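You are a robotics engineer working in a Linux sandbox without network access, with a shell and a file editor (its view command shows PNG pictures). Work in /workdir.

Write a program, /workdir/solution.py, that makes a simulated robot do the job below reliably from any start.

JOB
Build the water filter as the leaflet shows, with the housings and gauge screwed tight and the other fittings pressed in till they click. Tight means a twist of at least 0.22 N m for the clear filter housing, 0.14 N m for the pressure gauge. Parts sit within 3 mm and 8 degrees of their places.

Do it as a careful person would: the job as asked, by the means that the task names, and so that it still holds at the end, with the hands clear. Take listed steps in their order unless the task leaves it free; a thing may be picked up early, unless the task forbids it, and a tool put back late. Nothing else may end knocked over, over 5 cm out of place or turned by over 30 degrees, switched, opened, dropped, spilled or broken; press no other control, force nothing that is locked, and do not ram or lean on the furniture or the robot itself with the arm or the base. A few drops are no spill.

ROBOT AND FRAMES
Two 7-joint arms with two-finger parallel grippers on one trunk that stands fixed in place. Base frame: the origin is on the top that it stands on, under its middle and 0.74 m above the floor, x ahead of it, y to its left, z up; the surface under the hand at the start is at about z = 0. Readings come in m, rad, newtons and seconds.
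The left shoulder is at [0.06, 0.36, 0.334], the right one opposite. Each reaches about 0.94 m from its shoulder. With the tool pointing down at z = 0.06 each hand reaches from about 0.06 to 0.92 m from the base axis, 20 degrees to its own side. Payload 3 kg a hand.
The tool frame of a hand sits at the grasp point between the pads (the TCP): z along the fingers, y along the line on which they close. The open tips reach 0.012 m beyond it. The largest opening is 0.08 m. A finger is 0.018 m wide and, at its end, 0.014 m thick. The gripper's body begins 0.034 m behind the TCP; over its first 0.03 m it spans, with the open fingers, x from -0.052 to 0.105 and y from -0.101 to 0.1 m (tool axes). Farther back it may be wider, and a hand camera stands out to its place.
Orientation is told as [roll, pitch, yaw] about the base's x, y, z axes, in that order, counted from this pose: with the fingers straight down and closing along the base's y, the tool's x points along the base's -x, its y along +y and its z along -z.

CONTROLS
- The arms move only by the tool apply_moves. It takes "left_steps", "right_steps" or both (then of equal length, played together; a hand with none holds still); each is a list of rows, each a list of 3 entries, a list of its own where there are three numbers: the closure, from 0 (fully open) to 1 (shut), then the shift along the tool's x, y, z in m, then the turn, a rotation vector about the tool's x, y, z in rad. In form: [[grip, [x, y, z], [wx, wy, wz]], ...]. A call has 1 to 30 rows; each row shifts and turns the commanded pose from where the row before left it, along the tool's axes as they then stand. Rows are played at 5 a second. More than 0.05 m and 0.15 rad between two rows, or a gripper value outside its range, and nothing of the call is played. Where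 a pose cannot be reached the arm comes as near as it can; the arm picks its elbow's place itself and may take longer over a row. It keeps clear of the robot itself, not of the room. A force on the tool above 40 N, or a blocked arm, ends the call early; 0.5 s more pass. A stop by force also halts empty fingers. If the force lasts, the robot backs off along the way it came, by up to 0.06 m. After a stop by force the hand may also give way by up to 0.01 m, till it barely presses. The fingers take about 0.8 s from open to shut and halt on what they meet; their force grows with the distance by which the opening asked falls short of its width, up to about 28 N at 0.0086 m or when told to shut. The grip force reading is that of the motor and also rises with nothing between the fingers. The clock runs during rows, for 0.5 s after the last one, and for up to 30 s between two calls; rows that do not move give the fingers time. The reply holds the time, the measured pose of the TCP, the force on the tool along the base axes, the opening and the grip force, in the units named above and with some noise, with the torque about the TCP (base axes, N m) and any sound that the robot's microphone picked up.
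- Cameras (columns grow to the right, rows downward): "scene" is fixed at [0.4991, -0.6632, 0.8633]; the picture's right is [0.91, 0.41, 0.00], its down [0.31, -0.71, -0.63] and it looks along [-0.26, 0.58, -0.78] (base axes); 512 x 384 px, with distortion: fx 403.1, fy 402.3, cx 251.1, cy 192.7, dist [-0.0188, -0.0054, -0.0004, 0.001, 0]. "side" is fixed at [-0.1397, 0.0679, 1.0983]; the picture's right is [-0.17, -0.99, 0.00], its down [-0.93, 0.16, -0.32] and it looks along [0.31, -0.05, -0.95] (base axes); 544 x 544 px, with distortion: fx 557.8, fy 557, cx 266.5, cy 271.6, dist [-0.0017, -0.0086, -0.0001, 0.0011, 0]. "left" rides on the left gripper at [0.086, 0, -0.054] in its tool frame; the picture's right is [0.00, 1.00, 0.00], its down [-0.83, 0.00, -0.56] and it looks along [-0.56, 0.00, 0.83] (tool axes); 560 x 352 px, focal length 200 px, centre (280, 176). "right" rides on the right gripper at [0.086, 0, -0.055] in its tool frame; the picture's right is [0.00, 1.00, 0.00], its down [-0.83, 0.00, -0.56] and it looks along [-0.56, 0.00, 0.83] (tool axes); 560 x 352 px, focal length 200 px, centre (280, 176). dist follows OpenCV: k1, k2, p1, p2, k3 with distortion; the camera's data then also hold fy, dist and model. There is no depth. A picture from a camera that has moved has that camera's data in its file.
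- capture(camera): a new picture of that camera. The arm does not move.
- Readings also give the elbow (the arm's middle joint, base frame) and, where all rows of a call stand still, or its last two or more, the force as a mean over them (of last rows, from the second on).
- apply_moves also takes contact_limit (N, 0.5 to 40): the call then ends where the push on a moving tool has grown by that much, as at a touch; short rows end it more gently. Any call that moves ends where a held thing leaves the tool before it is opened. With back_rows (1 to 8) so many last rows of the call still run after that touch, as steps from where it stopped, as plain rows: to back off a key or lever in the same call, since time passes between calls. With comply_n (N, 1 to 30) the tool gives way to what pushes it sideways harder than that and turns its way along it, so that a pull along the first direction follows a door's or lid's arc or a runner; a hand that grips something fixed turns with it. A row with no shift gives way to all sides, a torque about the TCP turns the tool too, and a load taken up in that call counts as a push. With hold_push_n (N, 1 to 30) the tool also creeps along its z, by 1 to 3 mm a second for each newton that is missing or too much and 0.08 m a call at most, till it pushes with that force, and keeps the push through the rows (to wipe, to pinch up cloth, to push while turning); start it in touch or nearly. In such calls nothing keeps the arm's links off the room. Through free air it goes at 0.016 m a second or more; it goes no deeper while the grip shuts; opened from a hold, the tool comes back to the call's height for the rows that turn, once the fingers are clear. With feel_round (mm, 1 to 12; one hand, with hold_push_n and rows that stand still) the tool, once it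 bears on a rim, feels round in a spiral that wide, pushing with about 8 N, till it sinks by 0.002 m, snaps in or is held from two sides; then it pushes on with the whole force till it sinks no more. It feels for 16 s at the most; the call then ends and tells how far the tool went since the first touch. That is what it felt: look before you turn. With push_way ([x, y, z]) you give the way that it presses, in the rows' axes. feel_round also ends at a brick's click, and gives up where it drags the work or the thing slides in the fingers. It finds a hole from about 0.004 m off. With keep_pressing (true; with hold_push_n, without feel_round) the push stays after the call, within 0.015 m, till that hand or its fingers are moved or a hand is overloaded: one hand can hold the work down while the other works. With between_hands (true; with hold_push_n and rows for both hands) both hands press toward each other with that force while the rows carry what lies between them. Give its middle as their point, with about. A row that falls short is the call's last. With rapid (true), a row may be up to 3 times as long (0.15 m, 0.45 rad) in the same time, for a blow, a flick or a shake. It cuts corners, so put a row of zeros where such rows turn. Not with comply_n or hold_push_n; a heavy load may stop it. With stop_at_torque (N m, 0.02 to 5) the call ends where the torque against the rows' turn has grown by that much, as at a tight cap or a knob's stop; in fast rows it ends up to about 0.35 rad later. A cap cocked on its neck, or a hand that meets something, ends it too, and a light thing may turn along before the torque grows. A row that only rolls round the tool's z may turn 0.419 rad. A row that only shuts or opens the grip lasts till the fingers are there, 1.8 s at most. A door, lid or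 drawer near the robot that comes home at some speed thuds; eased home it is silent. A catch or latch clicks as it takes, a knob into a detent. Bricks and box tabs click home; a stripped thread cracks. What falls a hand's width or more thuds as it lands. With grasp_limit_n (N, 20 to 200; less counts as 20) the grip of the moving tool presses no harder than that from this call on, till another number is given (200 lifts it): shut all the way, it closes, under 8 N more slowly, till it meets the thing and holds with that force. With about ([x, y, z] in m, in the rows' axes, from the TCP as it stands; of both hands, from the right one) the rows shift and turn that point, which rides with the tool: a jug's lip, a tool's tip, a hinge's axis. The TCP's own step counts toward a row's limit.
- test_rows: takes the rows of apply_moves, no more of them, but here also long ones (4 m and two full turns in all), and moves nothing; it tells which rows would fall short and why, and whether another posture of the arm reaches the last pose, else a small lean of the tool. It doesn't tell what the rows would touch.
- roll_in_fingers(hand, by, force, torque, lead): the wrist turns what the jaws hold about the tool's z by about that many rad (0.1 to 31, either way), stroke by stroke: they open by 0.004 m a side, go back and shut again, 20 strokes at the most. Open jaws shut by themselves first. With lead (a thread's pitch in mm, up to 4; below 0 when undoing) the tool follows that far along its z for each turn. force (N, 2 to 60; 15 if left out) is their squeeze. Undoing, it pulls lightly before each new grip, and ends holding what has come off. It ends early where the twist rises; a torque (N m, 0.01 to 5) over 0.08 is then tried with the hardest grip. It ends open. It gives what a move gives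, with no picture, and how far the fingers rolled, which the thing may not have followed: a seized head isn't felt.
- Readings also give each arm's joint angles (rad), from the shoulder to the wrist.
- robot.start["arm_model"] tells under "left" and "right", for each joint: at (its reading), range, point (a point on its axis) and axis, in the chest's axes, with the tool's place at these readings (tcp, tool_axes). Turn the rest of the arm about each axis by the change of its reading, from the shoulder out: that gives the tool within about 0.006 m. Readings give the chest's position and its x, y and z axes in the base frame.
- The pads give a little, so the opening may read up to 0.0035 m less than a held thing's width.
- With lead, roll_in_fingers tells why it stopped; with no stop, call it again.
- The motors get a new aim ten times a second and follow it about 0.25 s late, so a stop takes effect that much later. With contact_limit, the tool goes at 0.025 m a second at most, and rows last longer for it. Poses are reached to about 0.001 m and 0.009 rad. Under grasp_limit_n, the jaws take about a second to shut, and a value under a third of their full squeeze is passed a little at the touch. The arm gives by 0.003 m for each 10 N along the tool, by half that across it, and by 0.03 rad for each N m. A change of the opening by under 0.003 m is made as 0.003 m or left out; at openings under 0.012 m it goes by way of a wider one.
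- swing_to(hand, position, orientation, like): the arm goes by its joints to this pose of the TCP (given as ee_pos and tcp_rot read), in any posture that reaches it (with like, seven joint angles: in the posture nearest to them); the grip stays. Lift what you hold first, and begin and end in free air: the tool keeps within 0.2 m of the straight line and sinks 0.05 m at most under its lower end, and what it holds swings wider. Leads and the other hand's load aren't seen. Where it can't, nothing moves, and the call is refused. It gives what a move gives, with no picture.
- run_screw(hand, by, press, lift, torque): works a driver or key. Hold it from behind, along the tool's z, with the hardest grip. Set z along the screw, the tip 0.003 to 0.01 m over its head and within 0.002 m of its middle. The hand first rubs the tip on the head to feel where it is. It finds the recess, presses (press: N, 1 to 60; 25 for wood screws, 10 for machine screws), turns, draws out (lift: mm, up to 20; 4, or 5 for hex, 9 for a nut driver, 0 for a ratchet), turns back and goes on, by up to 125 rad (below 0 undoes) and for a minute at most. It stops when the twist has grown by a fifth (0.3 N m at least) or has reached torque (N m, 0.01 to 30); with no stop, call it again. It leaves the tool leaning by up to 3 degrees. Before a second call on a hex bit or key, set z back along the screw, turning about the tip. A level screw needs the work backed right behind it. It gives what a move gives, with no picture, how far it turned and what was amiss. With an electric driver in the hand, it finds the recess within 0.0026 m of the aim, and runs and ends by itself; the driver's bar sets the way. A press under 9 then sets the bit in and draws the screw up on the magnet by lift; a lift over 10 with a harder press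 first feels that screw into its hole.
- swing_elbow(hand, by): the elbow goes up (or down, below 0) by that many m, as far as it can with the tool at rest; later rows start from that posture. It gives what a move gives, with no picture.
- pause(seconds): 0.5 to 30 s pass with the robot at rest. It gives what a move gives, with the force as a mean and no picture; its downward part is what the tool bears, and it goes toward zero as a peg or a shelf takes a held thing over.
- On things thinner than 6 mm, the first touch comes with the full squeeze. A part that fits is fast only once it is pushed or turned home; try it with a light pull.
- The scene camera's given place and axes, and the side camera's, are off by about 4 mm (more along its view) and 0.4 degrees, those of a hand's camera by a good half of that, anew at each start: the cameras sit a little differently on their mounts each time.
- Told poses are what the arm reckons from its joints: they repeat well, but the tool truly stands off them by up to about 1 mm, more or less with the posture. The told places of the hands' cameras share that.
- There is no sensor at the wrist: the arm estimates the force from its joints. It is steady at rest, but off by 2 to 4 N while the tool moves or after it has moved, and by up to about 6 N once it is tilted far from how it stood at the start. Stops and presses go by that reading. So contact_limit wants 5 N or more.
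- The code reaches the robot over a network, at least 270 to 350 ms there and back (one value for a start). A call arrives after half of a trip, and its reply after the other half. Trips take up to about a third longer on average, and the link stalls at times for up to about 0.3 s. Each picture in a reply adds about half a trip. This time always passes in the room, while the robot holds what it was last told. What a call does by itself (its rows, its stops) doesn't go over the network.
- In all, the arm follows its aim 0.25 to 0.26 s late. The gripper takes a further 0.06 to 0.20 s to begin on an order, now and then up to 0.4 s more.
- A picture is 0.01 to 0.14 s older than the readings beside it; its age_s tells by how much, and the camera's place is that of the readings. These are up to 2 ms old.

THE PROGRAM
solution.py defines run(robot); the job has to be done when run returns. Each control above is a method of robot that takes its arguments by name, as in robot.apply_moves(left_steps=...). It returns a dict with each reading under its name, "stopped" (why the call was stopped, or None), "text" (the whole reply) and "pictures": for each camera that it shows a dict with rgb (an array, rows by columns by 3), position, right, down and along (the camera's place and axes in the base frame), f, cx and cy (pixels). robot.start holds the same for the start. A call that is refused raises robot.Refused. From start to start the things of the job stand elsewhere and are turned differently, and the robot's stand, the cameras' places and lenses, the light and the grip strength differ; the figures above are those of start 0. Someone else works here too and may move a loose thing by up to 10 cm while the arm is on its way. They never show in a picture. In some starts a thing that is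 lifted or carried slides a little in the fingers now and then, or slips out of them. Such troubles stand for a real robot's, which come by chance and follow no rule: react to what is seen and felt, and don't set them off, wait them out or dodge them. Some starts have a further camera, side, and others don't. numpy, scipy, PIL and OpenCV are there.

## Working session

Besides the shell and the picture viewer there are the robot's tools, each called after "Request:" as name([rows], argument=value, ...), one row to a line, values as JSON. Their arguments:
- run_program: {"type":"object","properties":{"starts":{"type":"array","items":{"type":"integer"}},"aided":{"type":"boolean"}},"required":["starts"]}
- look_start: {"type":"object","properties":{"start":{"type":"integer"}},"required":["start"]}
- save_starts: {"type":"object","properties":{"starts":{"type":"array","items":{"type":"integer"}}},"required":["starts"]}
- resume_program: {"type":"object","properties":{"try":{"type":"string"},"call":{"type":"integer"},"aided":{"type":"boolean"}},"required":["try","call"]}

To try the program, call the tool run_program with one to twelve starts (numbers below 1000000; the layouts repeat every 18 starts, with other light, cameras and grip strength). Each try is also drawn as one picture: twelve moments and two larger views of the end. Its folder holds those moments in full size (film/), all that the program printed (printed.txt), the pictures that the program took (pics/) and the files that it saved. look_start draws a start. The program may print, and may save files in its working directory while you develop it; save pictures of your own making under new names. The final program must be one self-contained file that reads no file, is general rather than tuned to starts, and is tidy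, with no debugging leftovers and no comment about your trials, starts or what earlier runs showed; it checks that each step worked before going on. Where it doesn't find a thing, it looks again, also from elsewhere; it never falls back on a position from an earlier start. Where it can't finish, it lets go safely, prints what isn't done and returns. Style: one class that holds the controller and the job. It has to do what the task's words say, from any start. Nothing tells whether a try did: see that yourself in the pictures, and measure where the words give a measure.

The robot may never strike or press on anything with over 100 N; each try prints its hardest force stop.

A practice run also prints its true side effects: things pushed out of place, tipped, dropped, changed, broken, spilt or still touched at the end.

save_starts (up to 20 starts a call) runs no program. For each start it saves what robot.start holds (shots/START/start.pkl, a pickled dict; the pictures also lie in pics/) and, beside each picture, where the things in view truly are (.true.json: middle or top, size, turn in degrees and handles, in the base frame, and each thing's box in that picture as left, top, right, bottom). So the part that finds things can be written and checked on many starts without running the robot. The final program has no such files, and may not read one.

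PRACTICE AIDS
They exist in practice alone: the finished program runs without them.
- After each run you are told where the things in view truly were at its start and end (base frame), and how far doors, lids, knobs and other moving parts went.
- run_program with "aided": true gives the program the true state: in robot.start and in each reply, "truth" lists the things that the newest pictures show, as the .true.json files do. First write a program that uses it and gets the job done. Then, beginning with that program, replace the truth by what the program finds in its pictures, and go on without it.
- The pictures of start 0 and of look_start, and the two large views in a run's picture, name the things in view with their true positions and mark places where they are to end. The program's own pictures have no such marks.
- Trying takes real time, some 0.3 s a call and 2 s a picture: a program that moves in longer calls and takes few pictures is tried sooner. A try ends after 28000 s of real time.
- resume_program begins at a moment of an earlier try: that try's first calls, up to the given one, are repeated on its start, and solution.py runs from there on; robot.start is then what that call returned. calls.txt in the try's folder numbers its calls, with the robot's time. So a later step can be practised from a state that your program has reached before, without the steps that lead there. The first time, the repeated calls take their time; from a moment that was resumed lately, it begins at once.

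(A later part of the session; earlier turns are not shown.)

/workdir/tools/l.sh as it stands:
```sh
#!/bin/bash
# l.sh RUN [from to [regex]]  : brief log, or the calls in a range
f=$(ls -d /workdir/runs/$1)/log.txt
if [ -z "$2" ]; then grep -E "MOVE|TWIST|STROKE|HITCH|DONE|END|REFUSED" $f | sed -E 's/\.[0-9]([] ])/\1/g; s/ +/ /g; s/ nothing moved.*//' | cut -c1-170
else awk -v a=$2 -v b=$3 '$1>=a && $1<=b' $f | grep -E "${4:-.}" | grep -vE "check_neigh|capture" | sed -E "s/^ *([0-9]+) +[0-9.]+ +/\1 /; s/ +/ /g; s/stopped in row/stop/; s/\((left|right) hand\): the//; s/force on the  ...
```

Request:
run_program(starts=[180,181,182,183,184,185,186,187,188,189], aided=true)

```text
start 180: the program ran to its end; ended at 1718 s after 769 calls; force stops 2, the hardest at 40 N; side effects: none; picture: runs/026_start180/film.png
truly, at the start (base frame, m): filter base middle [0.212, -0.034, 0.029], turned -5.0 degrees; orange sealing ring middle [0.178, 0.362, 0.017], turned -87.0 degrees; cream sediment filter middle [0.305, -0.43, 0.054], turned 100.0 degrees; orange sealing ring middle [0.182, 0.278, 0.017], turned -87.0 degrees; black carbon filter middle [0.386, -0.33, 0.054], turned -176.0 degrees; orange sealing ring middle [0.187, 0.194, 0.017], turned -87.0 degrees; green mineral filter middle [0.257, -0.269, 0.054], turned 101.0 degrees; clear filter housing middle [0.342, 0.373, 0.064], turned -87.0 degrees; clear filter housing middle [0.347, 0.288, 0.064], turned -87.0 degrees; clear filter housing middle [0.322, 0.189, 0.064], turned -165.0 degrees; white inlet elbow middle [0.284, 0.368, 0.016], turned 63.0 degrees; pressure gauge middle [0.214, -0.356, 0.022], turned -127.0 degrees; red flush stopper middle [0.233, 0.298, 0.021], turned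 48.0 degrees; blue flow knob middle [0.204, -0.182, 0.015], turned 157.0 degrees; steel filter spout middle [0.368, -0.409, 0.089], turned -90.0 degrees; water filter leaflet middle [0.522, -0.062, 0.133], turned -90.0 degrees
truly, at the end (base frame, m): filter base middle [0.212, -0.033, 0.029], turned -5.0 degrees; orange sealing ring middle [0.179, 0.361, 0.017], turned -86.0 degrees; cream sediment filter middle [0.304, -0.433, 0.054], turned 103.0 degrees; orange sealing ring middle [0.184, 0.277, 0.017], turned -86.0 degrees; black carbon filter middle [0.446, 0.303, 0.046], turned 34.0 degrees; orange sealing ring middle [0.189, 0.194, 0.017], turned -86.0 degrees; green mineral filter middle [0.257, -0.27, 0.054], turned 101.0 degrees; clear filter housing middle [0.3, -0.017, 0.102], turned -130.0 degrees; clear filter housing middle [0.214, -0.009, 0.102], turned -133.0 degrees; clear filter housing middle [0.129, -0.001, 0.102], turned -165.0 degrees; white inlet elbow middle [0.079, -0.065, 0.055], turned -5.0 degrees; pressure gauge middle [0.148, -0.071, 0.057], turned -42.0 degrees; red flush stopper middle [0.557, -0.577, 0.008], turned -2.0 degrees; blue flow knob middle [0.268, -0.083, 0.051], turned 151.0 degrees; steel filter spout middle [0.354, -0.091, 0.115], turned -6.0 degrees

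start 181: the program ran to its end; ended at 1721 s after 858 calls; force stops 1, the hardest at 40 N; side effects: none; picture: runs/026_start181/film.png
truly, at the start (base frame, m): filter base middle [0.325, 0.104, 0.029], turned -4.0 degrees; orange sealing ring middle [0.275, 0.515, 0.017], turned -94.0 degrees; cream sediment filter middle [0.483, -0.013, 0.02], turned -11.0 degrees; orange sealing ring middle [0.269, 0.431, 0.017], turned -94.0 degrees; black carbon filter middle [0.396, -0.26, 0.054], turned 72.0 degrees; orange sealing ring middle [0.263, 0.347, 0.017], turned -94.0 degrees; green mineral filter middle [0.253, -0.287, 0.054], turned -46.0 degrees; clear filter housing middle [0.44, 0.505, 0.064], turned -94.0 degrees; clear filter housing middle [0.353, 0.226, 0.039], turned 151.0 degrees; clear filter housing middle [0.443, 0.297, 0.064], turned -121.0 degrees; white inlet elbow middle [0.383, 0.534, 0.016], turned 30.0 degrees; pressure gauge middle [0.263, -0.181, 0.025], turned -85.0 degrees; red flush stopper middle [0.367, 0.411, 0.021], turned -142.0 degrees; blue flow knob middle [0.278, -0.064, 0.019], turned 44.0 degrees; steel filter spout middle [0.456, -0.276, 0.089], turned -96.0 degrees; grey parts board middle [0.354, 0.425, 0.011], turned -94.0 degrees
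truly, at the end (base frame, m): filter base middle [0.325, 0.105, 0.029], turned -4.0 degrees; orange sealing ring middle [0.275, 0.515, 0.017], turned -94.0 degrees; cream sediment filter middle [0.483, -0.013, 0.02], turned -11.0 degrees; orange sealing ring middle [0.269, 0.431, 0.017], turned -94.0 degrees; black carbon filter middle [0.395, -0.261, 0.054], turned 72.0 degrees; orange sealing ring middle [0.263, 0.347, 0.017], turned -94.0 degrees; green mineral filter middle [0.353, -0.113, 0.054], turned -91.0 degrees; clear filter housing middle [0.241, 0.134, 0.102], turned -149.0 degrees; clear filter housing middle [0.327, 0.129, 0.102], turned -7.0 degrees; clear filter housing middle [0.413, 0.123, 0.102], turned 82.0 degrees; white inlet elbow middle [0.193, 0.069, 0.055], turned -5.0 degrees; pressure gauge middle [0.263, 0.065, 0.057], turned -72.0 degrees; red flush stopper middle [0.37, 0.117, 0.042], turned -69.0 degrees; blue flow knob middle [0.382, 0.057, 0.051], turned 86.0 degrees; steel filter spout middle [0.469, 0.057, 0.115], turned 9.0 degrees

start 182: the program ran to its end; ended at 1174 s after 556 calls; force stops 0; side effects: none; picture: runs/026_start182/film.png
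truly, at the start (base frame, m): filter base middle [0.338, 0.046, 0.029], turned 11.0 degrees; orange sealing ring middle [0.265, 0.405, 0.017], turned -92.0 degrees; cream sediment filter middle [0.43, -0.192, 0.054], turned -107.0 degrees; orange sealing ring middle [0.263, 0.321, 0.017], turned -92.0 degrees; black carbon filter middle [0.374, -0.394, 0.054], turned -171.0 degrees; orange sealing ring middle [0.26, 0.237, 0.017], turned -92.0 degrees; green mineral filter middle [0.338, -0.331, 0.054], turned 43.0 degrees; clear filter housing middle [0.446, 0.514, 0.028], turned 179.0 degrees; clear filter housing middle [0.362, 0.51, 0.028], turned 91.0 degrees; clear filter housing middle [0.464, 0.225, 0.064], turned -13.0 degrees; white inlet elbow middle [0.374, 0.38, 0.016], turned 38.0 degrees; pressure gauge middle [0.248, -0.292, 0.025], turned -15.0 degrees; red flush stopper middle [0.338, 0.233, 0.021], turned -172.0 degrees; blue flow knob middle [0.271, -0.165, 0.019], turned -92.0 degrees; steel filter spout middle [0.457, -0.361, 0.089], turned -90.0 degrees; water filter leaflet middle [0.634, 0.06, 0.133], turned -93.0 degrees
truly, at the end (base frame, m): filter base middle [0.335, 0.045, 0.029], turned 11.0 degrees; orange sealing ring middle [0.267, 0.407, 0.017], turned -92.0 degrees; cream sediment filter middle [0.43, -0.192, 0.054], turned -107.0 degrees; orange sealing ring middle [0.264, 0.323, 0.017], turned -92.0 degrees; black carbon filter middle [0.374, -0.394, 0.054], turned -171.0 degrees; orange sealing ring middle [0.261, 0.239, 0.017], turned -92.0 degrees; green mineral filter middle [0.337, -0.332, 0.054], turned 41.0 degrees; clear filter housing middle [0.33, 0.069, 0.102], turned -180.0 degrees; clear filter housing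 middle [0.415, 0.085, 0.102], turned -175.0 degrees; clear filter housing middle [0.246, 0.052, 0.102], turned 5.0 degrees; white inlet elbow middle [0.216, -0.022, 0.055], turned 7.0 degrees; pressure gauge middle [0.285, -0.009, 0.057], turned 93.0 degrees; red flush stopper middle [0.339, 0.033, 0.047], turned 169.0 degrees; blue flow knob middle [0.402, 0.014, 0.051], turned -83.0 degrees; steel filter spout middle [0.488, 0.03, 0.115], turned 10.0 degrees

start 183: the program ran to its end; ended at 1214 s after 597 calls; force stops 1, the hardest at 40 N; side effects: none; picture: runs/026_start183/film.png
truly, at the start (base frame, m): filter base middle [0.286, 0.071, 0.029], turned -81.0 degrees; orange sealing ring middle [0.28, 0.459, 0.017], turned -90.0 degrees; cream sediment filter middle [0.452, -0.175, 0.054], turned 69.0 degrees; orange sealing ring middle [0.28, 0.375, 0.017], turned -90.0 degrees; black carbon filter middle [0.362, -0.286, 0.054], turned 142.0 degrees; orange sealing ring middle [0.28, 0.291, 0.017], turned -90.0 degrees; green mineral filter middle [0.331, -0.357, 0.054], turned -20.0 degrees; clear filter housing middle [0.547, 0.512, 0.028], turned 116.0 degrees; clear filter housing middle [0.445, 0.375, 0.064], turned -90.0 degrees; clear filter housing middle [0.388, 0.099, 0.028], turned -165.0 degrees; white inlet elbow middle [0.362, 0.488, 0.016], turned -49.0 degrees; pressure gauge middle [0.255, -0.213, 0.025], turned 63.0 degrees; red flush stopper middle [0.385, 0.357, 0.021], turned -100.0 degrees; blue flow knob middle [0.256, -0.133, 0.019], turned 123.0 degrees; steel filter spout middle [0.457, -0.311, 0.089], turned -90.0 degrees; water filter leaflet middle [0.636, 0.064, 0.133], turned -88.0 degrees
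truly, at the end (base frame, m): filter base middle [0.286, 0.072, 0.029], turned -82.0 degrees; orange sealing ring middle [0.281, 0.46, 0.017], turned -89.0 degrees; cream sediment filter middle [0.452, -0.175, 0.054], turned 69.0 degrees; orange sealing ring middle [0.282, 0.376, 0.017], turned -89.0 degrees; black carbon filter middle [0.362, -0.286, 0.054], turned 142.0 degrees; orange sealing ring middle [0.284, 0.292, 0.017], turned -89.0 degrees; green mineral filter middle [0.331, -0.357, 0.054], turned -20.0 degrees; clear filter housing middle [0.31, 0.075, 0.102], turned -52.0 degrees; clear filter housing middle [0.297, 0.16, 0.102], turned -135.0 degrees; clear filter housing middle [0.322, -0.01, 0.102], turned 84.0 degrees; white inlet elbow middle [0.122, 0.434, 0.008], turned 92.0 degrees; pressure gauge middle [0.234, 0.125, 0.057], turned -7.0 degrees; red flush stopper middle [0.242, 0.065, 0.048], turned 32.0 degrees; blue flow knob middle [0.251, 0.006, 0.051], turned 35.0 degrees; steel filter spout middle [0.262, -0.08, 0.115], turned -84.0 degrees

start 184: the program ran to its end; ended at 1510 s after 708 calls; force stops 0; side effects: none; picture: runs/026_start184/film.png
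truly, at the start (base frame, m): filter base middle [0.274, 0.03, 0.029], turned -2.0 degrees; orange sealing ring middle [0.23, 0.409, 0.017], turned -90.0 degrees; cream sediment filter middle [0.265, -0.383, 0.054], turned 116.0 degrees; orange sealing ring middle [0.23, 0.325, 0.017], turned -90.0 degrees; black carbon filter middle [0.302, -0.297, 0.054], turned -60.0 degrees; orange sealing ring middle [0.23, 0.241, 0.017], turned -90.0 degrees; green mineral filter middle [0.411, -0.242, 0.054], turned -167.0 degrees; clear filter housing middle [0.45, 0.508, 0.028], turned 147.0 degrees; clear filter housing middle [0.395, 0.325, 0.064], turned -90.0 degrees; clear filter housing middle [0.429, 0.23, 0.064], turned -95.0 degrees; white inlet elbow middle [0.333, 0.45, 0.016], turned -87.0 degrees; pressure gauge middle [0.21, -0.271, 0.025], turned -32.0 degrees; red flush stopper middle [0.327, 0.327, 0.021], turned 138.0 degrees; blue flow knob middle [0.183, -0.17, 0.016], turned -162.0 degrees; steel filter spout middle [0.407, -0.361, 0.089], turned -90.0 degrees; water filter leaflet middle [0.582, 0.004, 0.133], turned -92.0 degrees
truly, at the end (base frame, m): filter base middle [0.274, 0.029, 0.029], turned -2.0 degrees; orange sealing ring middle [0.23, 0.409, 0.017], turned -90.0 degrees; cream sediment filter middle [0.265, -0.383, 0.054], turned 116.0 degrees; orange sealing ring middle [0.23, 0.325, 0.017], turned -90.0 degrees; black carbon filter middle [0.306, -0.303, 0.054], turned -60.0 degrees; orange sealing ring middle [0.23, 0.241, 0.017], turned -90.0 degrees; green mineral filter middle [0.411, -0.242, 0.054], turned -167.0 degrees; clear filter housing middle [0.361, 0.05, 0.102], turned 170.0 degrees; clear filter housing middle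 [0.275, 0.053, 0.101], turned -152.0 degrees; clear filter housing middle [0.189, 0.056, 0.102], turned -73.0 degrees; white inlet elbow middle [0.144, -0.011, 0.055], turned -3.0 degrees; pressure gauge middle [0.254, 0.011, 0.056], turned 174.0 degrees; red flush stopper middle [0.273, -0.015, 0.048], turned -47.0 degrees; blue flow knob middle [0.333, -0.017, 0.051], turned -85.0 degrees; steel filter spout middle [0.42, -0.02, 0.115], turned -2.0 degrees

start 185: the program ran to its end; ended at 1116 s after 515 calls; force stops 0; side effects: none; picture: runs/026_start185/film.png
truly, at the start (base frame, m): filter base middle [0.285, -0.001, 0.029], turned 14.0 degrees; orange sealing ring middle [0.288, 0.405, 0.017], turned -90.0 degrees; cream sediment filter middle [0.326, -0.467, 0.02], turned 95.0 degrees; orange sealing ring middle [0.288, 0.321, 0.017], turned -90.0 degrees; black carbon filter middle [0.414, -0.204, 0.054], turned 128.0 degrees; orange sealing ring middle [0.288, 0.237, 0.017], turned -90.0 degrees; green mineral filter middle [0.403, -0.291, 0.054], turned -92.0 degrees; clear filter housing middle [0.464, 0.366, 0.064], turned 22.0 degrees; clear filter housing middle [0.567, 0.281, 0.028], turned -1.0 degrees; clear filter housing middle [0.527, 0.114, 0.028], turned -163.0 degrees; white inlet elbow middle [0.354, 0.219, 0.016], turned 58.0 degrees; pressure gauge middle [0.23, -0.22, 0.017], turned -19.0 degrees; red flush stopper middle [0.394, 0.334, 0.021], turned 173.0 degrees; blue flow knob middle [0.279, -0.148, 0.016], turned -98.0 degrees; steel filter spout middle [0.452, -0.364, 0.089], turned -92.0 degrees; water filter leaflet middle [0.644, -0.011, 0.133], turned -90.0 degrees
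truly, at the end (base frame, m): filter base middle [0.285, -0.001, 0.029], turned 14.0 degrees; orange sealing ring middle [0.289, 0.405, 0.017], turned -90.0 degrees; cream sediment filter middle [0.326, -0.467, 0.02], turned 95.0 degrees; orange sealing ring middle [0.289, 0.321, 0.017], turned -90.0 degrees; black carbon filter middle [0.412, -0.207, 0.054], turned 128.0 degrees; orange sealing ring middle [0.289, 0.237, 0.017], turned -90.0 degrees; green mineral filter middle [0.403, -0.291, 0.054], turned -92.0 degrees; clear filter housing middle [0.196, 0.001, 0.102], turned -38.0 degrees; clear filter housing middle [0.279, 0.022, 0.102], turned -30.0 degrees; clear filter housing middle [0.362, 0.044, 0.102], turned -45.0 degrees; white inlet elbow middle [0.17, -0.076, 0.055], turned 15.0 degrees; pressure gauge middle [0.238, -0.058, 0.057], turned -122.0 degrees; red flush stopper middle [0.296, -0.043, 0.048], turned 76.0 degrees; blue flow knob middle [0.354, -0.029, 0.051], turned -72.0 degrees; steel filter spout middle [0.439, -0.008, 0.115], turned 13.0 degrees

start 186: the program ran to its end; ended at 2320 s after 1039 calls; force stops 0; side effects: none; picture: runs/026_start186/film.png
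truly, at the start (base frame, m): filter base middle [0.244, 0.075, 0.029], turned -6.0 degrees; orange sealing ring middle [0.23, 0.459, 0.017], turned -90.0 degrees; cream sediment filter middle [0.502, -0.174, 0.02], turned 87.0 degrees; orange sealing ring middle [0.23, 0.375, 0.017], turned -90.0 degrees; black carbon filter middle [0.277, -0.339, 0.054], turned -150.0 degrees; orange sealing ring middle [0.23, 0.291, 0.017], turned -90.0 degrees; green mineral filter middle [0.352, -0.24, 0.054], turned -63.0 degrees; clear filter housing middle [0.513, 0.519, 0.028], turned 110.0 degrees; clear filter housing middle [0.316, 0.275, 0.064], turned -150.0 degrees; clear filter housing middle [0.416, 0.152, 0.028], turned -136.0 degrees; white inlet elbow middle [0.376, 0.458, 0.016], turned 84.0 degrees; pressure gauge middle [0.21, -0.207, 0.025], turned -8.0 degrees; red flush stopper middle [0.313, 0.376, 0.021], turned -70.0 degrees; blue flow knob middle [0.182, -0.078, 0.011], turned -85.0 degrees; steel filter spout middle [0.407, -0.311, 0.089], turned -90.0 degrees; water filter leaflet middle [0.587, 0.106, 0.133], turned -91.0 degrees
truly, at the end (base frame, m): filter base middle [0.244, 0.076, 0.029], turned -6.0 degrees; orange sealing ring middle [0.231, 0.459, 0.017], turned -90.0 degrees; cream sediment filter middle [0.491, -0.287, 0.021], turned 83.0 degrees; orange sealing ring middle [0.231, 0.375, 0.017], turned -90.0 degrees; black carbon filter middle [0.277, -0.339, 0.054], turned -150.0 degrees; orange sealing ring middle [0.231, 0.291, 0.017], turned -90.0 degrees; green mineral filter middle [0.352, -0.24, 0.054], turned -63.0 degrees; clear filter housing middle [0.246, 0.1, 0.102], turned 87.0 degrees; clear filter housing middle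 [0.161, 0.108, 0.102], turned -29.0 degrees; clear filter housing middle [0.332, 0.091, 0.102], turned 82.0 degrees; white inlet elbow middle [0.111, 0.045, 0.055], turned -5.0 degrees; pressure gauge middle [0.163, 0.058, 0.054], turned 82.0 degrees; red flush stopper middle [0.285, 0.05, 0.042], turned -90.0 degrees; blue flow knob middle [0.3, 0.026, 0.051], turned 67.0 degrees; steel filter spout middle [0.269, 0.078, 0.042], turned -147.0 degrees

start 187: the program ran to its end; ended at 987 s after 487 calls; force stops 0; side effects: none; picture: runs/026_start187/film.png
truly, at the start (base frame, m): filter base middle [0.361, -0.082, 0.029], turned -91.0 degrees; orange sealing ring middle [0.265, 0.31, 0.017], turned -91.0 degrees; cream sediment filter middle [0.295, -0.476, 0.054], turned -127.0 degrees; orange sealing ring middle [0.264, 0.226, 0.017], turned -91.0 degrees; black carbon filter middle [0.344, -0.406, 0.054], turned -179.0 degrees; orange sealing ring middle [0.263, 0.142, 0.017], turned -91.0 degrees; green mineral filter middle [0.431, -0.34, 0.054], turned -3.0 degrees; clear filter housing middle [0.43, 0.309, 0.064], turned -91.0 degrees; clear filter housing middle [0.452, 0.208, 0.064], turned 147.0 degrees; clear filter housing middle [0.359, 0.339, 0.064], turned 2.0 degrees; white inlet elbow middle [0.357, 0.122, 0.016], turned -6.0 degrees; pressure gauge middle [0.252, -0.392, 0.027], turned -94.0 degrees; red flush stopper middle [0.355, 0.155, 0.021], turned 177.0 degrees; blue flow knob middle [0.258, -0.314, 0.019], turned -94.0 degrees; steel filter spout middle [0.418, -0.48, 0.089], turned -94.0 degrees; water filter leaflet middle [0.624, -0.073, 0.133], turned -89.0 degrees
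truly, at the end (base frame, m): filter base middle [0.361, -0.082, 0.029], turned -92.0 degrees; orange sealing ring middle [0.265, 0.31, 0.017], turned -91.0 degrees; cream sediment filter middle [0.296, -0.476, 0.054], turned -127.0 degrees; orange sealing ring middle [0.264, 0.226, 0.017], turned -91.0 degrees; black carbon filter middle [0.421, 0.217, 0.054], turned 61.0 degrees; orange sealing ring middle [0.263, 0.142, 0.017], turned -91.0 degrees; green mineral filter middle [0.204, -0.023, 0.046], turned 58.0 degrees; clear filter housing middle [0.385, -0.083, 0.102], turned -121.0 degrees; clear filter housing middle [0.388, 0.003, 0.102], turned 117.0 degrees; clear filter housing middle [0.383, -0.168, 0.102], turned -43.0 degrees; white inlet elbow middle [0.321, 0.049, 0.055], turned -94.0 degrees; pressure gauge middle [0.342, -0.029, 0.048], turned -19.0 degrees; red flush stopper middle [0.317, -0.081, 0.048], turned 170.0 degrees; blue flow knob middle [0.366, -0.128, 0.045], turned 63.0 degrees; steel filter spout middle [0.312, -0.228, 0.115], turned -95.0 degrees

start 188: the program ran to its end; ended at 1092 s after 539 calls; force stops 0; side effects: none; picture: runs/026_start188/film.png
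truly, at the start (base frame, m): filter base middle [0.335, 0.011, 0.029], turned 166.0 degrees; orange sealing ring middle [0.277, 0.399, 0.017], turned -87.0 degrees; cream sediment filter middle [0.468, -0.193, 0.054], turned 83.0 degrees; orange sealing ring middle [0.281, 0.315, 0.017], turned -87.0 degrees; black carbon filter middle [0.388, -0.227, 0.054], turned 63.0 degrees; orange sealing ring middle [0.285, 0.232, 0.017], turned -87.0 degrees; green mineral filter middle [0.335, -0.371, 0.054], turned 4.0 degrees; clear filter housing middle [0.45, 0.515, 0.028], turned 176.0 degrees; clear filter housing middle [0.482, 0.317, 0.064], turned 156.0 degrees; clear filter housing middle [0.493, 0.132, 0.028], turned -170.0 degrees; white inlet elbow middle [0.391, 0.187, 0.012], turned -146.0 degrees; pressure gauge middle [0.268, -0.259, 0.027], turned -104.0 degrees; red flush stopper middle [0.38, 0.249, 0.021], turned 91.0 degrees; blue flow knob middle [0.247, -0.191, 0.019], turned -60.0 degrees; steel filter spout middle [0.418, -0.374, 0.089], turned -104.0 degrees; water filter leaflet middle [0.634, -0.039, 0.133], turned -89.0 degrees
truly, at the end (base frame, m): filter base middle [0.334, 0.01, 0.029], turned 165.0 degrees; orange sealing ring middle [0.277, 0.4, 0.017], turned -88.0 degrees; cream sediment filter middle [0.468, -0.194, 0.054], turned 83.0 degrees; orange sealing ring middle [0.281, 0.316, 0.017], turned -88.0 degrees; black carbon filter middle [0.389, -0.227, 0.054], turned 63.0 degrees; orange sealing ring middle [0.283, 0.233, 0.017], turned -88.0 degrees; green mineral filter middle [0.335, -0.371, 0.054], turned 4.0 degrees; clear filter housing middle [0.328, -0.013, 0.102], turned 160.0 degrees; clear filter housing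 middle [0.411, -0.035, 0.102], turned 111.0 degrees; clear filter housing middle [0.245, 0.009, 0.102], turned 162.0 degrees; white inlet elbow middle [0.471, 0.019, 0.055], turned 163.0 degrees; pressure gauge middle [0.404, 0.037, 0.057], turned 130.0 degrees; red flush stopper middle [0.345, 0.053, 0.048], turned -146.0 degrees; blue flow knob middle [0.287, 0.068, 0.051], turned -95.0 degrees; steel filter spout middle [0.203, 0.09, 0.115], turned 166.0 degrees

start 189: the program ran to its end; ended at 2496 s after 1280 calls; force stops 0; side effects: none; picture: runs/026_start189/film.png
truly, at the start (base frame, m): filter base middle [0.249, -0.003, 0.029], turned -180.0 degrees; orange sealing ring middle [0.226, 0.367, 0.017], turned -95.0 degrees; cream sediment filter middle [0.475, -0.221, 0.047], turned 53.0 degrees; orange sealing ring middle [0.219, 0.283, 0.017], turned -95.0 degrees; black carbon filter middle [0.313, -0.24, 0.054], turned -169.0 degrees; orange sealing ring middle [0.211, 0.2, 0.017], turned -95.0 degrees; green mineral filter middle [0.311, -0.297, 0.054], turned 83.0 degrees; clear filter housing middle [0.379, 0.343, 0.064], turned 82.0 degrees; clear filter housing middle [0.309, 0.158, 0.064], turned -7.0 degrees; clear filter housing middle [0.41, 0.172, 0.064], turned 32.0 degrees; white inlet elbow middle [0.324, 0.368, 0.016], turned -96.0 degrees; pressure gauge middle [0.213, -0.329, 0.025], turned 33.0 degrees; red flush stopper middle [0.294, 0.225, 0.024], turned -95.0 degrees; blue flow knob middle [0.18, -0.256, 0.015], turned 127.0 degrees; steel filter spout middle [0.407, -0.411, 0.089], turned -90.0 degrees; water filter leaflet middle [0.584, -0.059, 0.133], turned -91.0 degrees
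truly, at the end (base frame, m): filter base middle [0.248, -0.002, 0.029], turned -180.0 degrees; orange sealing ring middle [0.227, 0.368, 0.017], turned -95.0 degrees; cream sediment filter middle [0.475, -0.221, 0.047], turned 53.0 degrees; orange sealing ring middle [0.22, 0.284, 0.017], turned -95.0 degrees; black carbon filter middle [0.313, -0.24, 0.054], turned -169.0 degrees; orange sealing ring middle [0.212, 0.2, 0.017], turned -95.0 degrees; green mineral filter middle [0.311, -0.297, 0.054], turned 83.0 degrees; clear filter housing middle [0.162, -0.026, 0.102], turned 7.0 degrees; clear filter housing middle [0.334, -0.025, 0.102], turned -21.0 degrees; clear filter housing middle [0.248, -0.026, 0.102], turned 2.0 degrees; white inlet elbow middle [0.377, 0.043, 0.055], turned 179.0 degrees; pressure gauge middle [0.308, 0.042, 0.057], turned -85.0 degrees; red flush stopper middle [0.248, 0.042, 0.048], turned 179.0 degrees; blue flow knob middle [0.188, 0.042, 0.051], turned -145.0 degrees; steel filter spout middle [0.101, 0.042, 0.115], turned 180.0 degrees
```

```bash
cd /workdir; ls; ls src tools; wc -l src/*
```

```text
__pycache__
pics
runs
shots
solution.py
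src
start0
tools
view
src:
10_geometry.py
20_models.py
30_vision.py
32_colour.py
34_search.py
36_track.py
40_arm.py
42_plan.py
44_ways.py
60_builder.py
90_dev.py
95_exp.py

tools:
_a.py
b.sh
bad.sh
basic.py
build.sh
callset.py
crop.py
data.py
dropview.py
ed.py
exp.py
exp_drop.py
exp_drop2.py
exp_drop3.py
fits.py
held.py
heldset.py
l.sh
lib.py
m_all.py
m_base.py
m_cal.py
m_pad.py
m_parts.py
m_spout.py
measure.py
mont.py
par.sh
pics.py
replay.py
rings.py
s.sh
scores.py
seatmap.py
show.py
snap.py
t.py
t_cal.py
t_drop.py
t_find.py
t_held.py
t_held.sh
t_ik.py
t_nudge.py
t_pairs.py
t_pairs.sh
t_plan.py
t_probe.py
t_search.py
t_snap.py
t_track.py
top.py
trackset.py
truths.py
ts.sh
why.py
   268 src/10_geometry.py
   103 src/20_models.py
    93 src/30_vision.py
    82 src/32_colour.py
   399 src/34_search.py
    93 src/36_track.py
   115 src/40_arm.py
   433 src/42_plan.py
   146 src/44_ways.py
   717 src/60_builder.py
    74 src/90_dev.py
    19 src/95_exp.py
  2542 total
```

```bash
cd /workdir; cat tools/b.sh; cat tools/s.sh; ls -d */026* 2>/dev/null; ls -d 026* 2>/dev/null
```

```text
#!/bin/bash
# b.sh RUNGLOB : one compact line of events per run
for d in /workdir/runs/$1; do echo -n "$(basename $d): "; grep -E "MOVE|TWIST|HITCH|DONE|END|REFUSED|left the tool" $d/log.txt | awk '
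/left the tool/{printf "DROP@%s ",$1; next}
$3=="MOVE"{ if($4=="poke") printf "poke "; else if($0!~/final/) printf ">st@%s ",$1; next}
$3=="DONE"{printf "%s|%s ",toupper(substr($4,1,2)),$1; next}
$3=="TWIST"{printf "t%s ",$4; next}
$3=="REFUSED"{printf "ref@%s ",$1; next}
$3=="END"{printf "END %s %ss %s %s",$4,$2,$5,$6; next}
{s=""; for(i=5;i<=NF;i++) if($i!="the") s=s substr($i,1,4) "_"; s=substr(s,1,17); if(s==last) printf "+@%s ",$1; else printf "!%s@%s ",s,$1; last=s}'; echo; done
#!/bin/bash
# s.sh RUN from to [regex] : compact calls
/workdir/tools/l.sh "$@" | grep -vE "way c" | sed -E 's/ ! head pan, tilt: \[[^]]*\]//; s/ e(\[[^]]*\]) \[[^]]*\]/ e\1/; s/\{stop_at_torque: ([0-9.]+)[^}]*\}/T\1/; s/\{contact_limit: ([0-9]+)\}/C\1/; s/ *force on the tool.*//; s/(swing \[[^]]*\]) e\[[^]]*\]/\1/; s/ Mz [-0-9.]+//; s/RuntimeError the //; s/ fit / /; s/ F \[-?[0-4]\.[0-9], -?[0-4]\.[0-9], -?[0-4]\.[0-9]\]//; s/ e\[-?0\.[0-9] -?0\.[0-9] -?0\.[0-9]\]//' | awk 'function fl(){if(k){print k; if(bs>ks+0.06) print b " ALT"}; k=""} / fitted /{s=substr($4,2)+0; if(!k){k=$0; ks=s; bs=0} else if(s>bs){bs=s;b=$0}; next} / <genexpr> /{next} {fl(); print} END{fl()}' | cut -c1-150
runs/026_start180
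runs/026_start181
runs/026_start182
runs/026_start183
runs/026_start184
runs/026_start185
runs/026_start186
runs/026_start187
runs/026_start188
runs/026_start189
```

```bash
cd /workdir; rm src/95_exp.py; tools/b.sh "026*"
```

```text
026_start180: HO|44 HO|59 DROP@68 !hous_slip_out_of_@68 HO|91 >st@91 ref@103 DROP@104 !elbo_slip_out_of_@104 >st@116 >st@131 ref@142 DROP@143 +@143 >st@152 ref@162 DROP@164 +@164 >st@175 ref@187 +@205 poke !ther_is_no_free_w@225 poke ref@229 !arm_did_not_get_t@231 poke ref@235 !ther_is_no_free_w@237 poke ref@240 !arm_did_not_get_t@243 poke !ther_is_no_free_w@244 poke +@244 poke !elbo_is_not_wher_@250 ref@254 !arm_did_not_get_t@268 >st@287 !ther_is_no_free_w@301 >st@301 +@301 >st@301 +@301 >st@301 +@301 >st@301 ref@303 >st@311 ref@323 >st@330 ref@357 EL|364 >st@364 !gaug_is_not_wher_@385 !gaug_slip_out_of_@404 >st@423 >st@439 !gaug_is_not_wher_@443 !gaug_slip_out_of_@460 >st@481 >st@497 !gaug_is_not_wher_@501 ref@519 GA|529 !stop_slip_out_of_@541 >st@594 !stop_is_not_wher_@599 !stop_is_nowh_to_b@652 +@652 >st@653 !knob_slip_out_of_@679 KN|705 !spou_slip_out_of_@716 >st@725 ref@755 ref@758 SP|768 END 7 1718.0s cpu399 real2612
026_start181: HO|43 DROP@50 !hous_slip_out_of_@50 !fing_met_some_bes@68 HO|91 HO|107 >st@107 ref@120 !elbo_slip_out_of_@139 poke !elbo_is_not_wher_@188 !arm_did_not_get_t@199 DROP@226 +@226 !elbo_slip_out_of_@227 EL|264 !gaug_is_not_wher_@270 >st@291 DROP@301 !arm_did_not_get_t@301 >st@301 !gaug_need_anot_st@304 >st@304 !gaug_is_not_wher_@315 !gaug_slip_out_of_@334 >st@363 >st@378 GA|412 !stop_slip_out_of_@423 !stop_is_nowh_to_b@480 +@480 !knob_slip_out_of_@491 poke !knob_is_not_wher_@521 >st@547 !knob_need_anot_st@560 >st@560 >st@566 !knob_has_move_a_l@571 >st@571 !knob_slip_out_of_@599 >st@609 >st@624 >st@639 !knob_has_move_a_l@646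 >st@646 !knob_need_anot_st@656 >st@656 KN|681 !spou_slip_out_of_@693 >st@712 >st@729 DROP@740 +@740 >st@748 !spou_did_not_go_i@810 !spou_need_anot_st@813 !spou_did_not_go_i@821 >st@821 !spou_need_anot_st@824 +@826 +@828 >st@828 +@831 >st@831 +@833 >st@833 SP|856 END 7 1720.9s cpu241 real2588
026_start182: HO|43 !hous_is_not_wher_@47 HO|74 +@79 HO|110 >st@110 ref@121 !elbo_slip_out_of_@141 >st@160 !arm_did_not_get_t@165 >st@165 ref@178 !elbo_need_anot_st@181 >st@181 ref@182 >st@189 ref@200 EL|227 !gaug_slip_out_of_@239 GA|263 !stop_slip_out_of_@274 !arm_did_not_get_t@288 >st@306 !stop_slip_out_of_@335 !ther_is_no_way_to@358 +@358 !knob_slip_out_of_@370 +@388 KN|416 !spou_slip_out_of_@427 >st@445 !spou_need_anot_st@459 >st@459 !stop_is_not_wher_@462 >st@480 !spou_need_anot_st@484 >st@484 +@486 >st@486 +@488 >st@488 +@490 >st@490 +@492 >st@492 ref@495 +@500 >st@500 !ther_is_no_free_w@500 !spou_is_not_wher_@503 >st@518 SP|554 END 7 1173.5s cpu158 real1791
026_start183: HO|43 !hous_need_anot_st@53 +@55 HO|60 HO|77 >st@77 ref@88 !elbo_need_anot_st@92 >st@92 ref@93 !elbo_slip_out_of_@109 poke !ther_is_no_free_w@135 poke +@135 poke +@135 poke +@135 poke +@135 poke +@135 poke +@135 poke +@135 poke +@135 !ther_is_no_way_to@135 +@135 !gaug_slip_out_of_@146 >st@189 !ther_is_no_free_w@191 >st@191 !gaug_need_anot_st@204 >st@204 !gaug_is_not_wher_@216 GA|239 !stop_slip_out_of_@250 >st@258 >st@273 !stop_has_move_a_l@277 >st@277 !arm_did_not_get_t@283 >st@283 !stop_has_move_a_l@291 >st@291 +@309 !fing_did_not_get_@319 >st@338 !stop_slip_out_of_@365 >st@386 DROP@413 +@413 >st@435 ST|468 !knob_slip_out_of_@479 +@500 KN|529 !spou_slip_out_of_@541 >st@560 ref@571 SP|595 END 7 1213.9s cpu212 real1862
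026_start184: HO|44 HO|59 !hous_is_not_wher_@61 HO|84 >st@84 !elbo_slip_out_of_@112 >st@143 >st@159 !knob_is_not_wher_@187 +@200 +@212 +@224 +@236 EL|254 !gaug_slip_out_of_@267 >st@309 +@338 !gaug_is_nowh_to_b@397 +@397 !stop_slip_out_of_@408 !fing_met_some_bes@437 >st@456 !stop_slip_out_of_@485 >st@541 ST|575 !knob_slip_out_of_@586 !knob_did_not_go_i@613 KN|622 !spou_slip_out_of_@631 >st@640 !spou_need_anot_st@654 >st@654 +@656 >st@656 DROP@657 !spou_slip_out_of_@657 >st@666 SP|706 END 7 1510.2s cpu199 real2308
026_start185: HO|43 >st@43 HO|73 !hous_is_not_wher_@73 poke +@87 >st@96 HO|138 >st@138 !elbo_slip_out_of_@167 >st@175 ref@201 EL|210 !gaug_slip_out_of_@221 poke !ther_is_no_free_w@230 poke !gaug_is_not_wher_@236 >st@248 +@268 !gaug_slip_out_of_@285 GA|325 !stop_slip_out_of_@336 +@354 >st@376 ST|411 !knob_slip_out_of_@422 KN|448 !spou_slip_out_of_@459 >st@475 ref@485 SP|513 END 8 1115.3s cpu146 real1673
026_start186: HO|43 ref@54 !hous_is_not_wher_@62 HO|95 >st@95 !hous_has_move_a_l@116 HO|152 >st@152 ref@164 !elbo_slip_out_of_@182 >st@236 !elbo_need_anot_st@251 >st@251 >st@258 +@272 >st@272 >st@279 >st@294 EL|330 !gaug_slip_out_of_@343 !gaug_is_nowh_to_b@405 +@405 !stop_slip_out_of_@416 >st@439 +@466 !stop_is_nowh_to_b@637 +@637 !knob_slip_out_of_@649 >st@658 >st@675 !knob_has_move_a_l@679 ref@688 KN|698 !spou_slip_out_of_@709 !crea_is_not_wher_@725 !spou_is_not_wher_@731 >st@743 !fing_did_not_get_@751 >st@770 !spou_slip_out_of_@786 >st@868 !fing_did_not_get_@877 >st@924 DROP@934 !spou_slip_out_of_@934 !spou_is_nowh_to_b@1038 +@1038 END 5 2319.9s cpu421 real3105
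026_start187: HO|43 HO|58 HO|73 >st@73 >st@88 !elbo_slip_out_of_@115 EL|140 !gaug_is_not_wher_@140 >st@148 !gaug_slip_out_of_@176 !gaug_is_nowh_to_b@231 +@231 !stop_slip_out_of_@242 +@277 >st@297 !stop_need_anot_st@327 +@330 ST|339 !knob_slip_out_of_@352 >st@362 ref@375 !knob_has_move_a_l@386 !knob_slip_out_of_@396 !ther_is_no_way_to@406 +@406 !spou_slip_out_of_@418 >st@433 >st@448 !spou_need_anot_st@477 SP|485 END 6 987.0s cpu120 real1506
026_start188: HO|43 HO|58 >st@58 HO|90 >st@90 !elbo_slip_out_of_@117 >st@138 !fing_did_not_get_@146 >st@164 EL|199 !gaug_slip_out_of_@211 >st@234 >st@251 !gaug_is_not_wher_@256 >st@264 +@285 !gaug_slip_out_of_@303 >st@323 !gaug_is_not_wher_@345 GA|369 !stop_slip_out_of_@381 +@399 ST|423 !knob_slip_out_of_@434 KN|458 !spou_slip_out_of_@469 >st@477 >st@493 !spou_is_not_wher_@512 SP|537 END 8 1091.5s cpu140 real1701
026_start189: HO|43 HO|60 HO|75 >st@75 >st@92 ref@104 !elbo_slip_out_of_@124 EL|148 !gaug_slip_out_of_@161 poke !gaug_is_not_wher_@189 poke +@217 >st@242 +@263 !gaug_slip_out_of_@281 >st@368 !gaug_is_not_wher_@389 GA|429 !stop_slip_out_of_@440 poke !stop_is_not_wher_@520 >st@550 +@556 >st@575 !stop_slip_out_of_@603 >st@660 !stop_is_not_wher_@667 >st@713 +@719 >st@776 !fing_met_some_bes@785 >st@830 +@840 >st@886 !stop_is_not_wher_@893 >st@923 !fing_met_some_bes@932 poke !stop_is_not_wher_@997 >st@1018 ST|1053 !knob_slip_out_of_@1065 >st@1075 >st@1090 !knob_is_not_wher_@1095 !ther_is_no_free_w@1111 +@1111 +@1111 >st@1111 KN|1135 !spou_slip_out_of_@1147 >st@1157 !ther_is_no_free_w@1169 >st@1169 +@1169 >st@1169 +@1169 >st@1169 +@1169 >st@1169 +@1169 >st@1169 DROP@1170 !spou_slip_out_of_@1170 >st@1181 !fing_did_not_get_@1189 >st@1197 !spou_need_anot_st@1210 >st@1210 +@1212 >st@1212 +@1216 >st@1216 +@1219 >st@1219 +@1221 >st@1221 +@1224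 >st@1224 +@1226 >st@1226 +@1228 >st@1228 +@1230 !spou_is_not_wher_@1234 >st@1242 SP|1278 END 8 2495.6s cpu432 real3349
```

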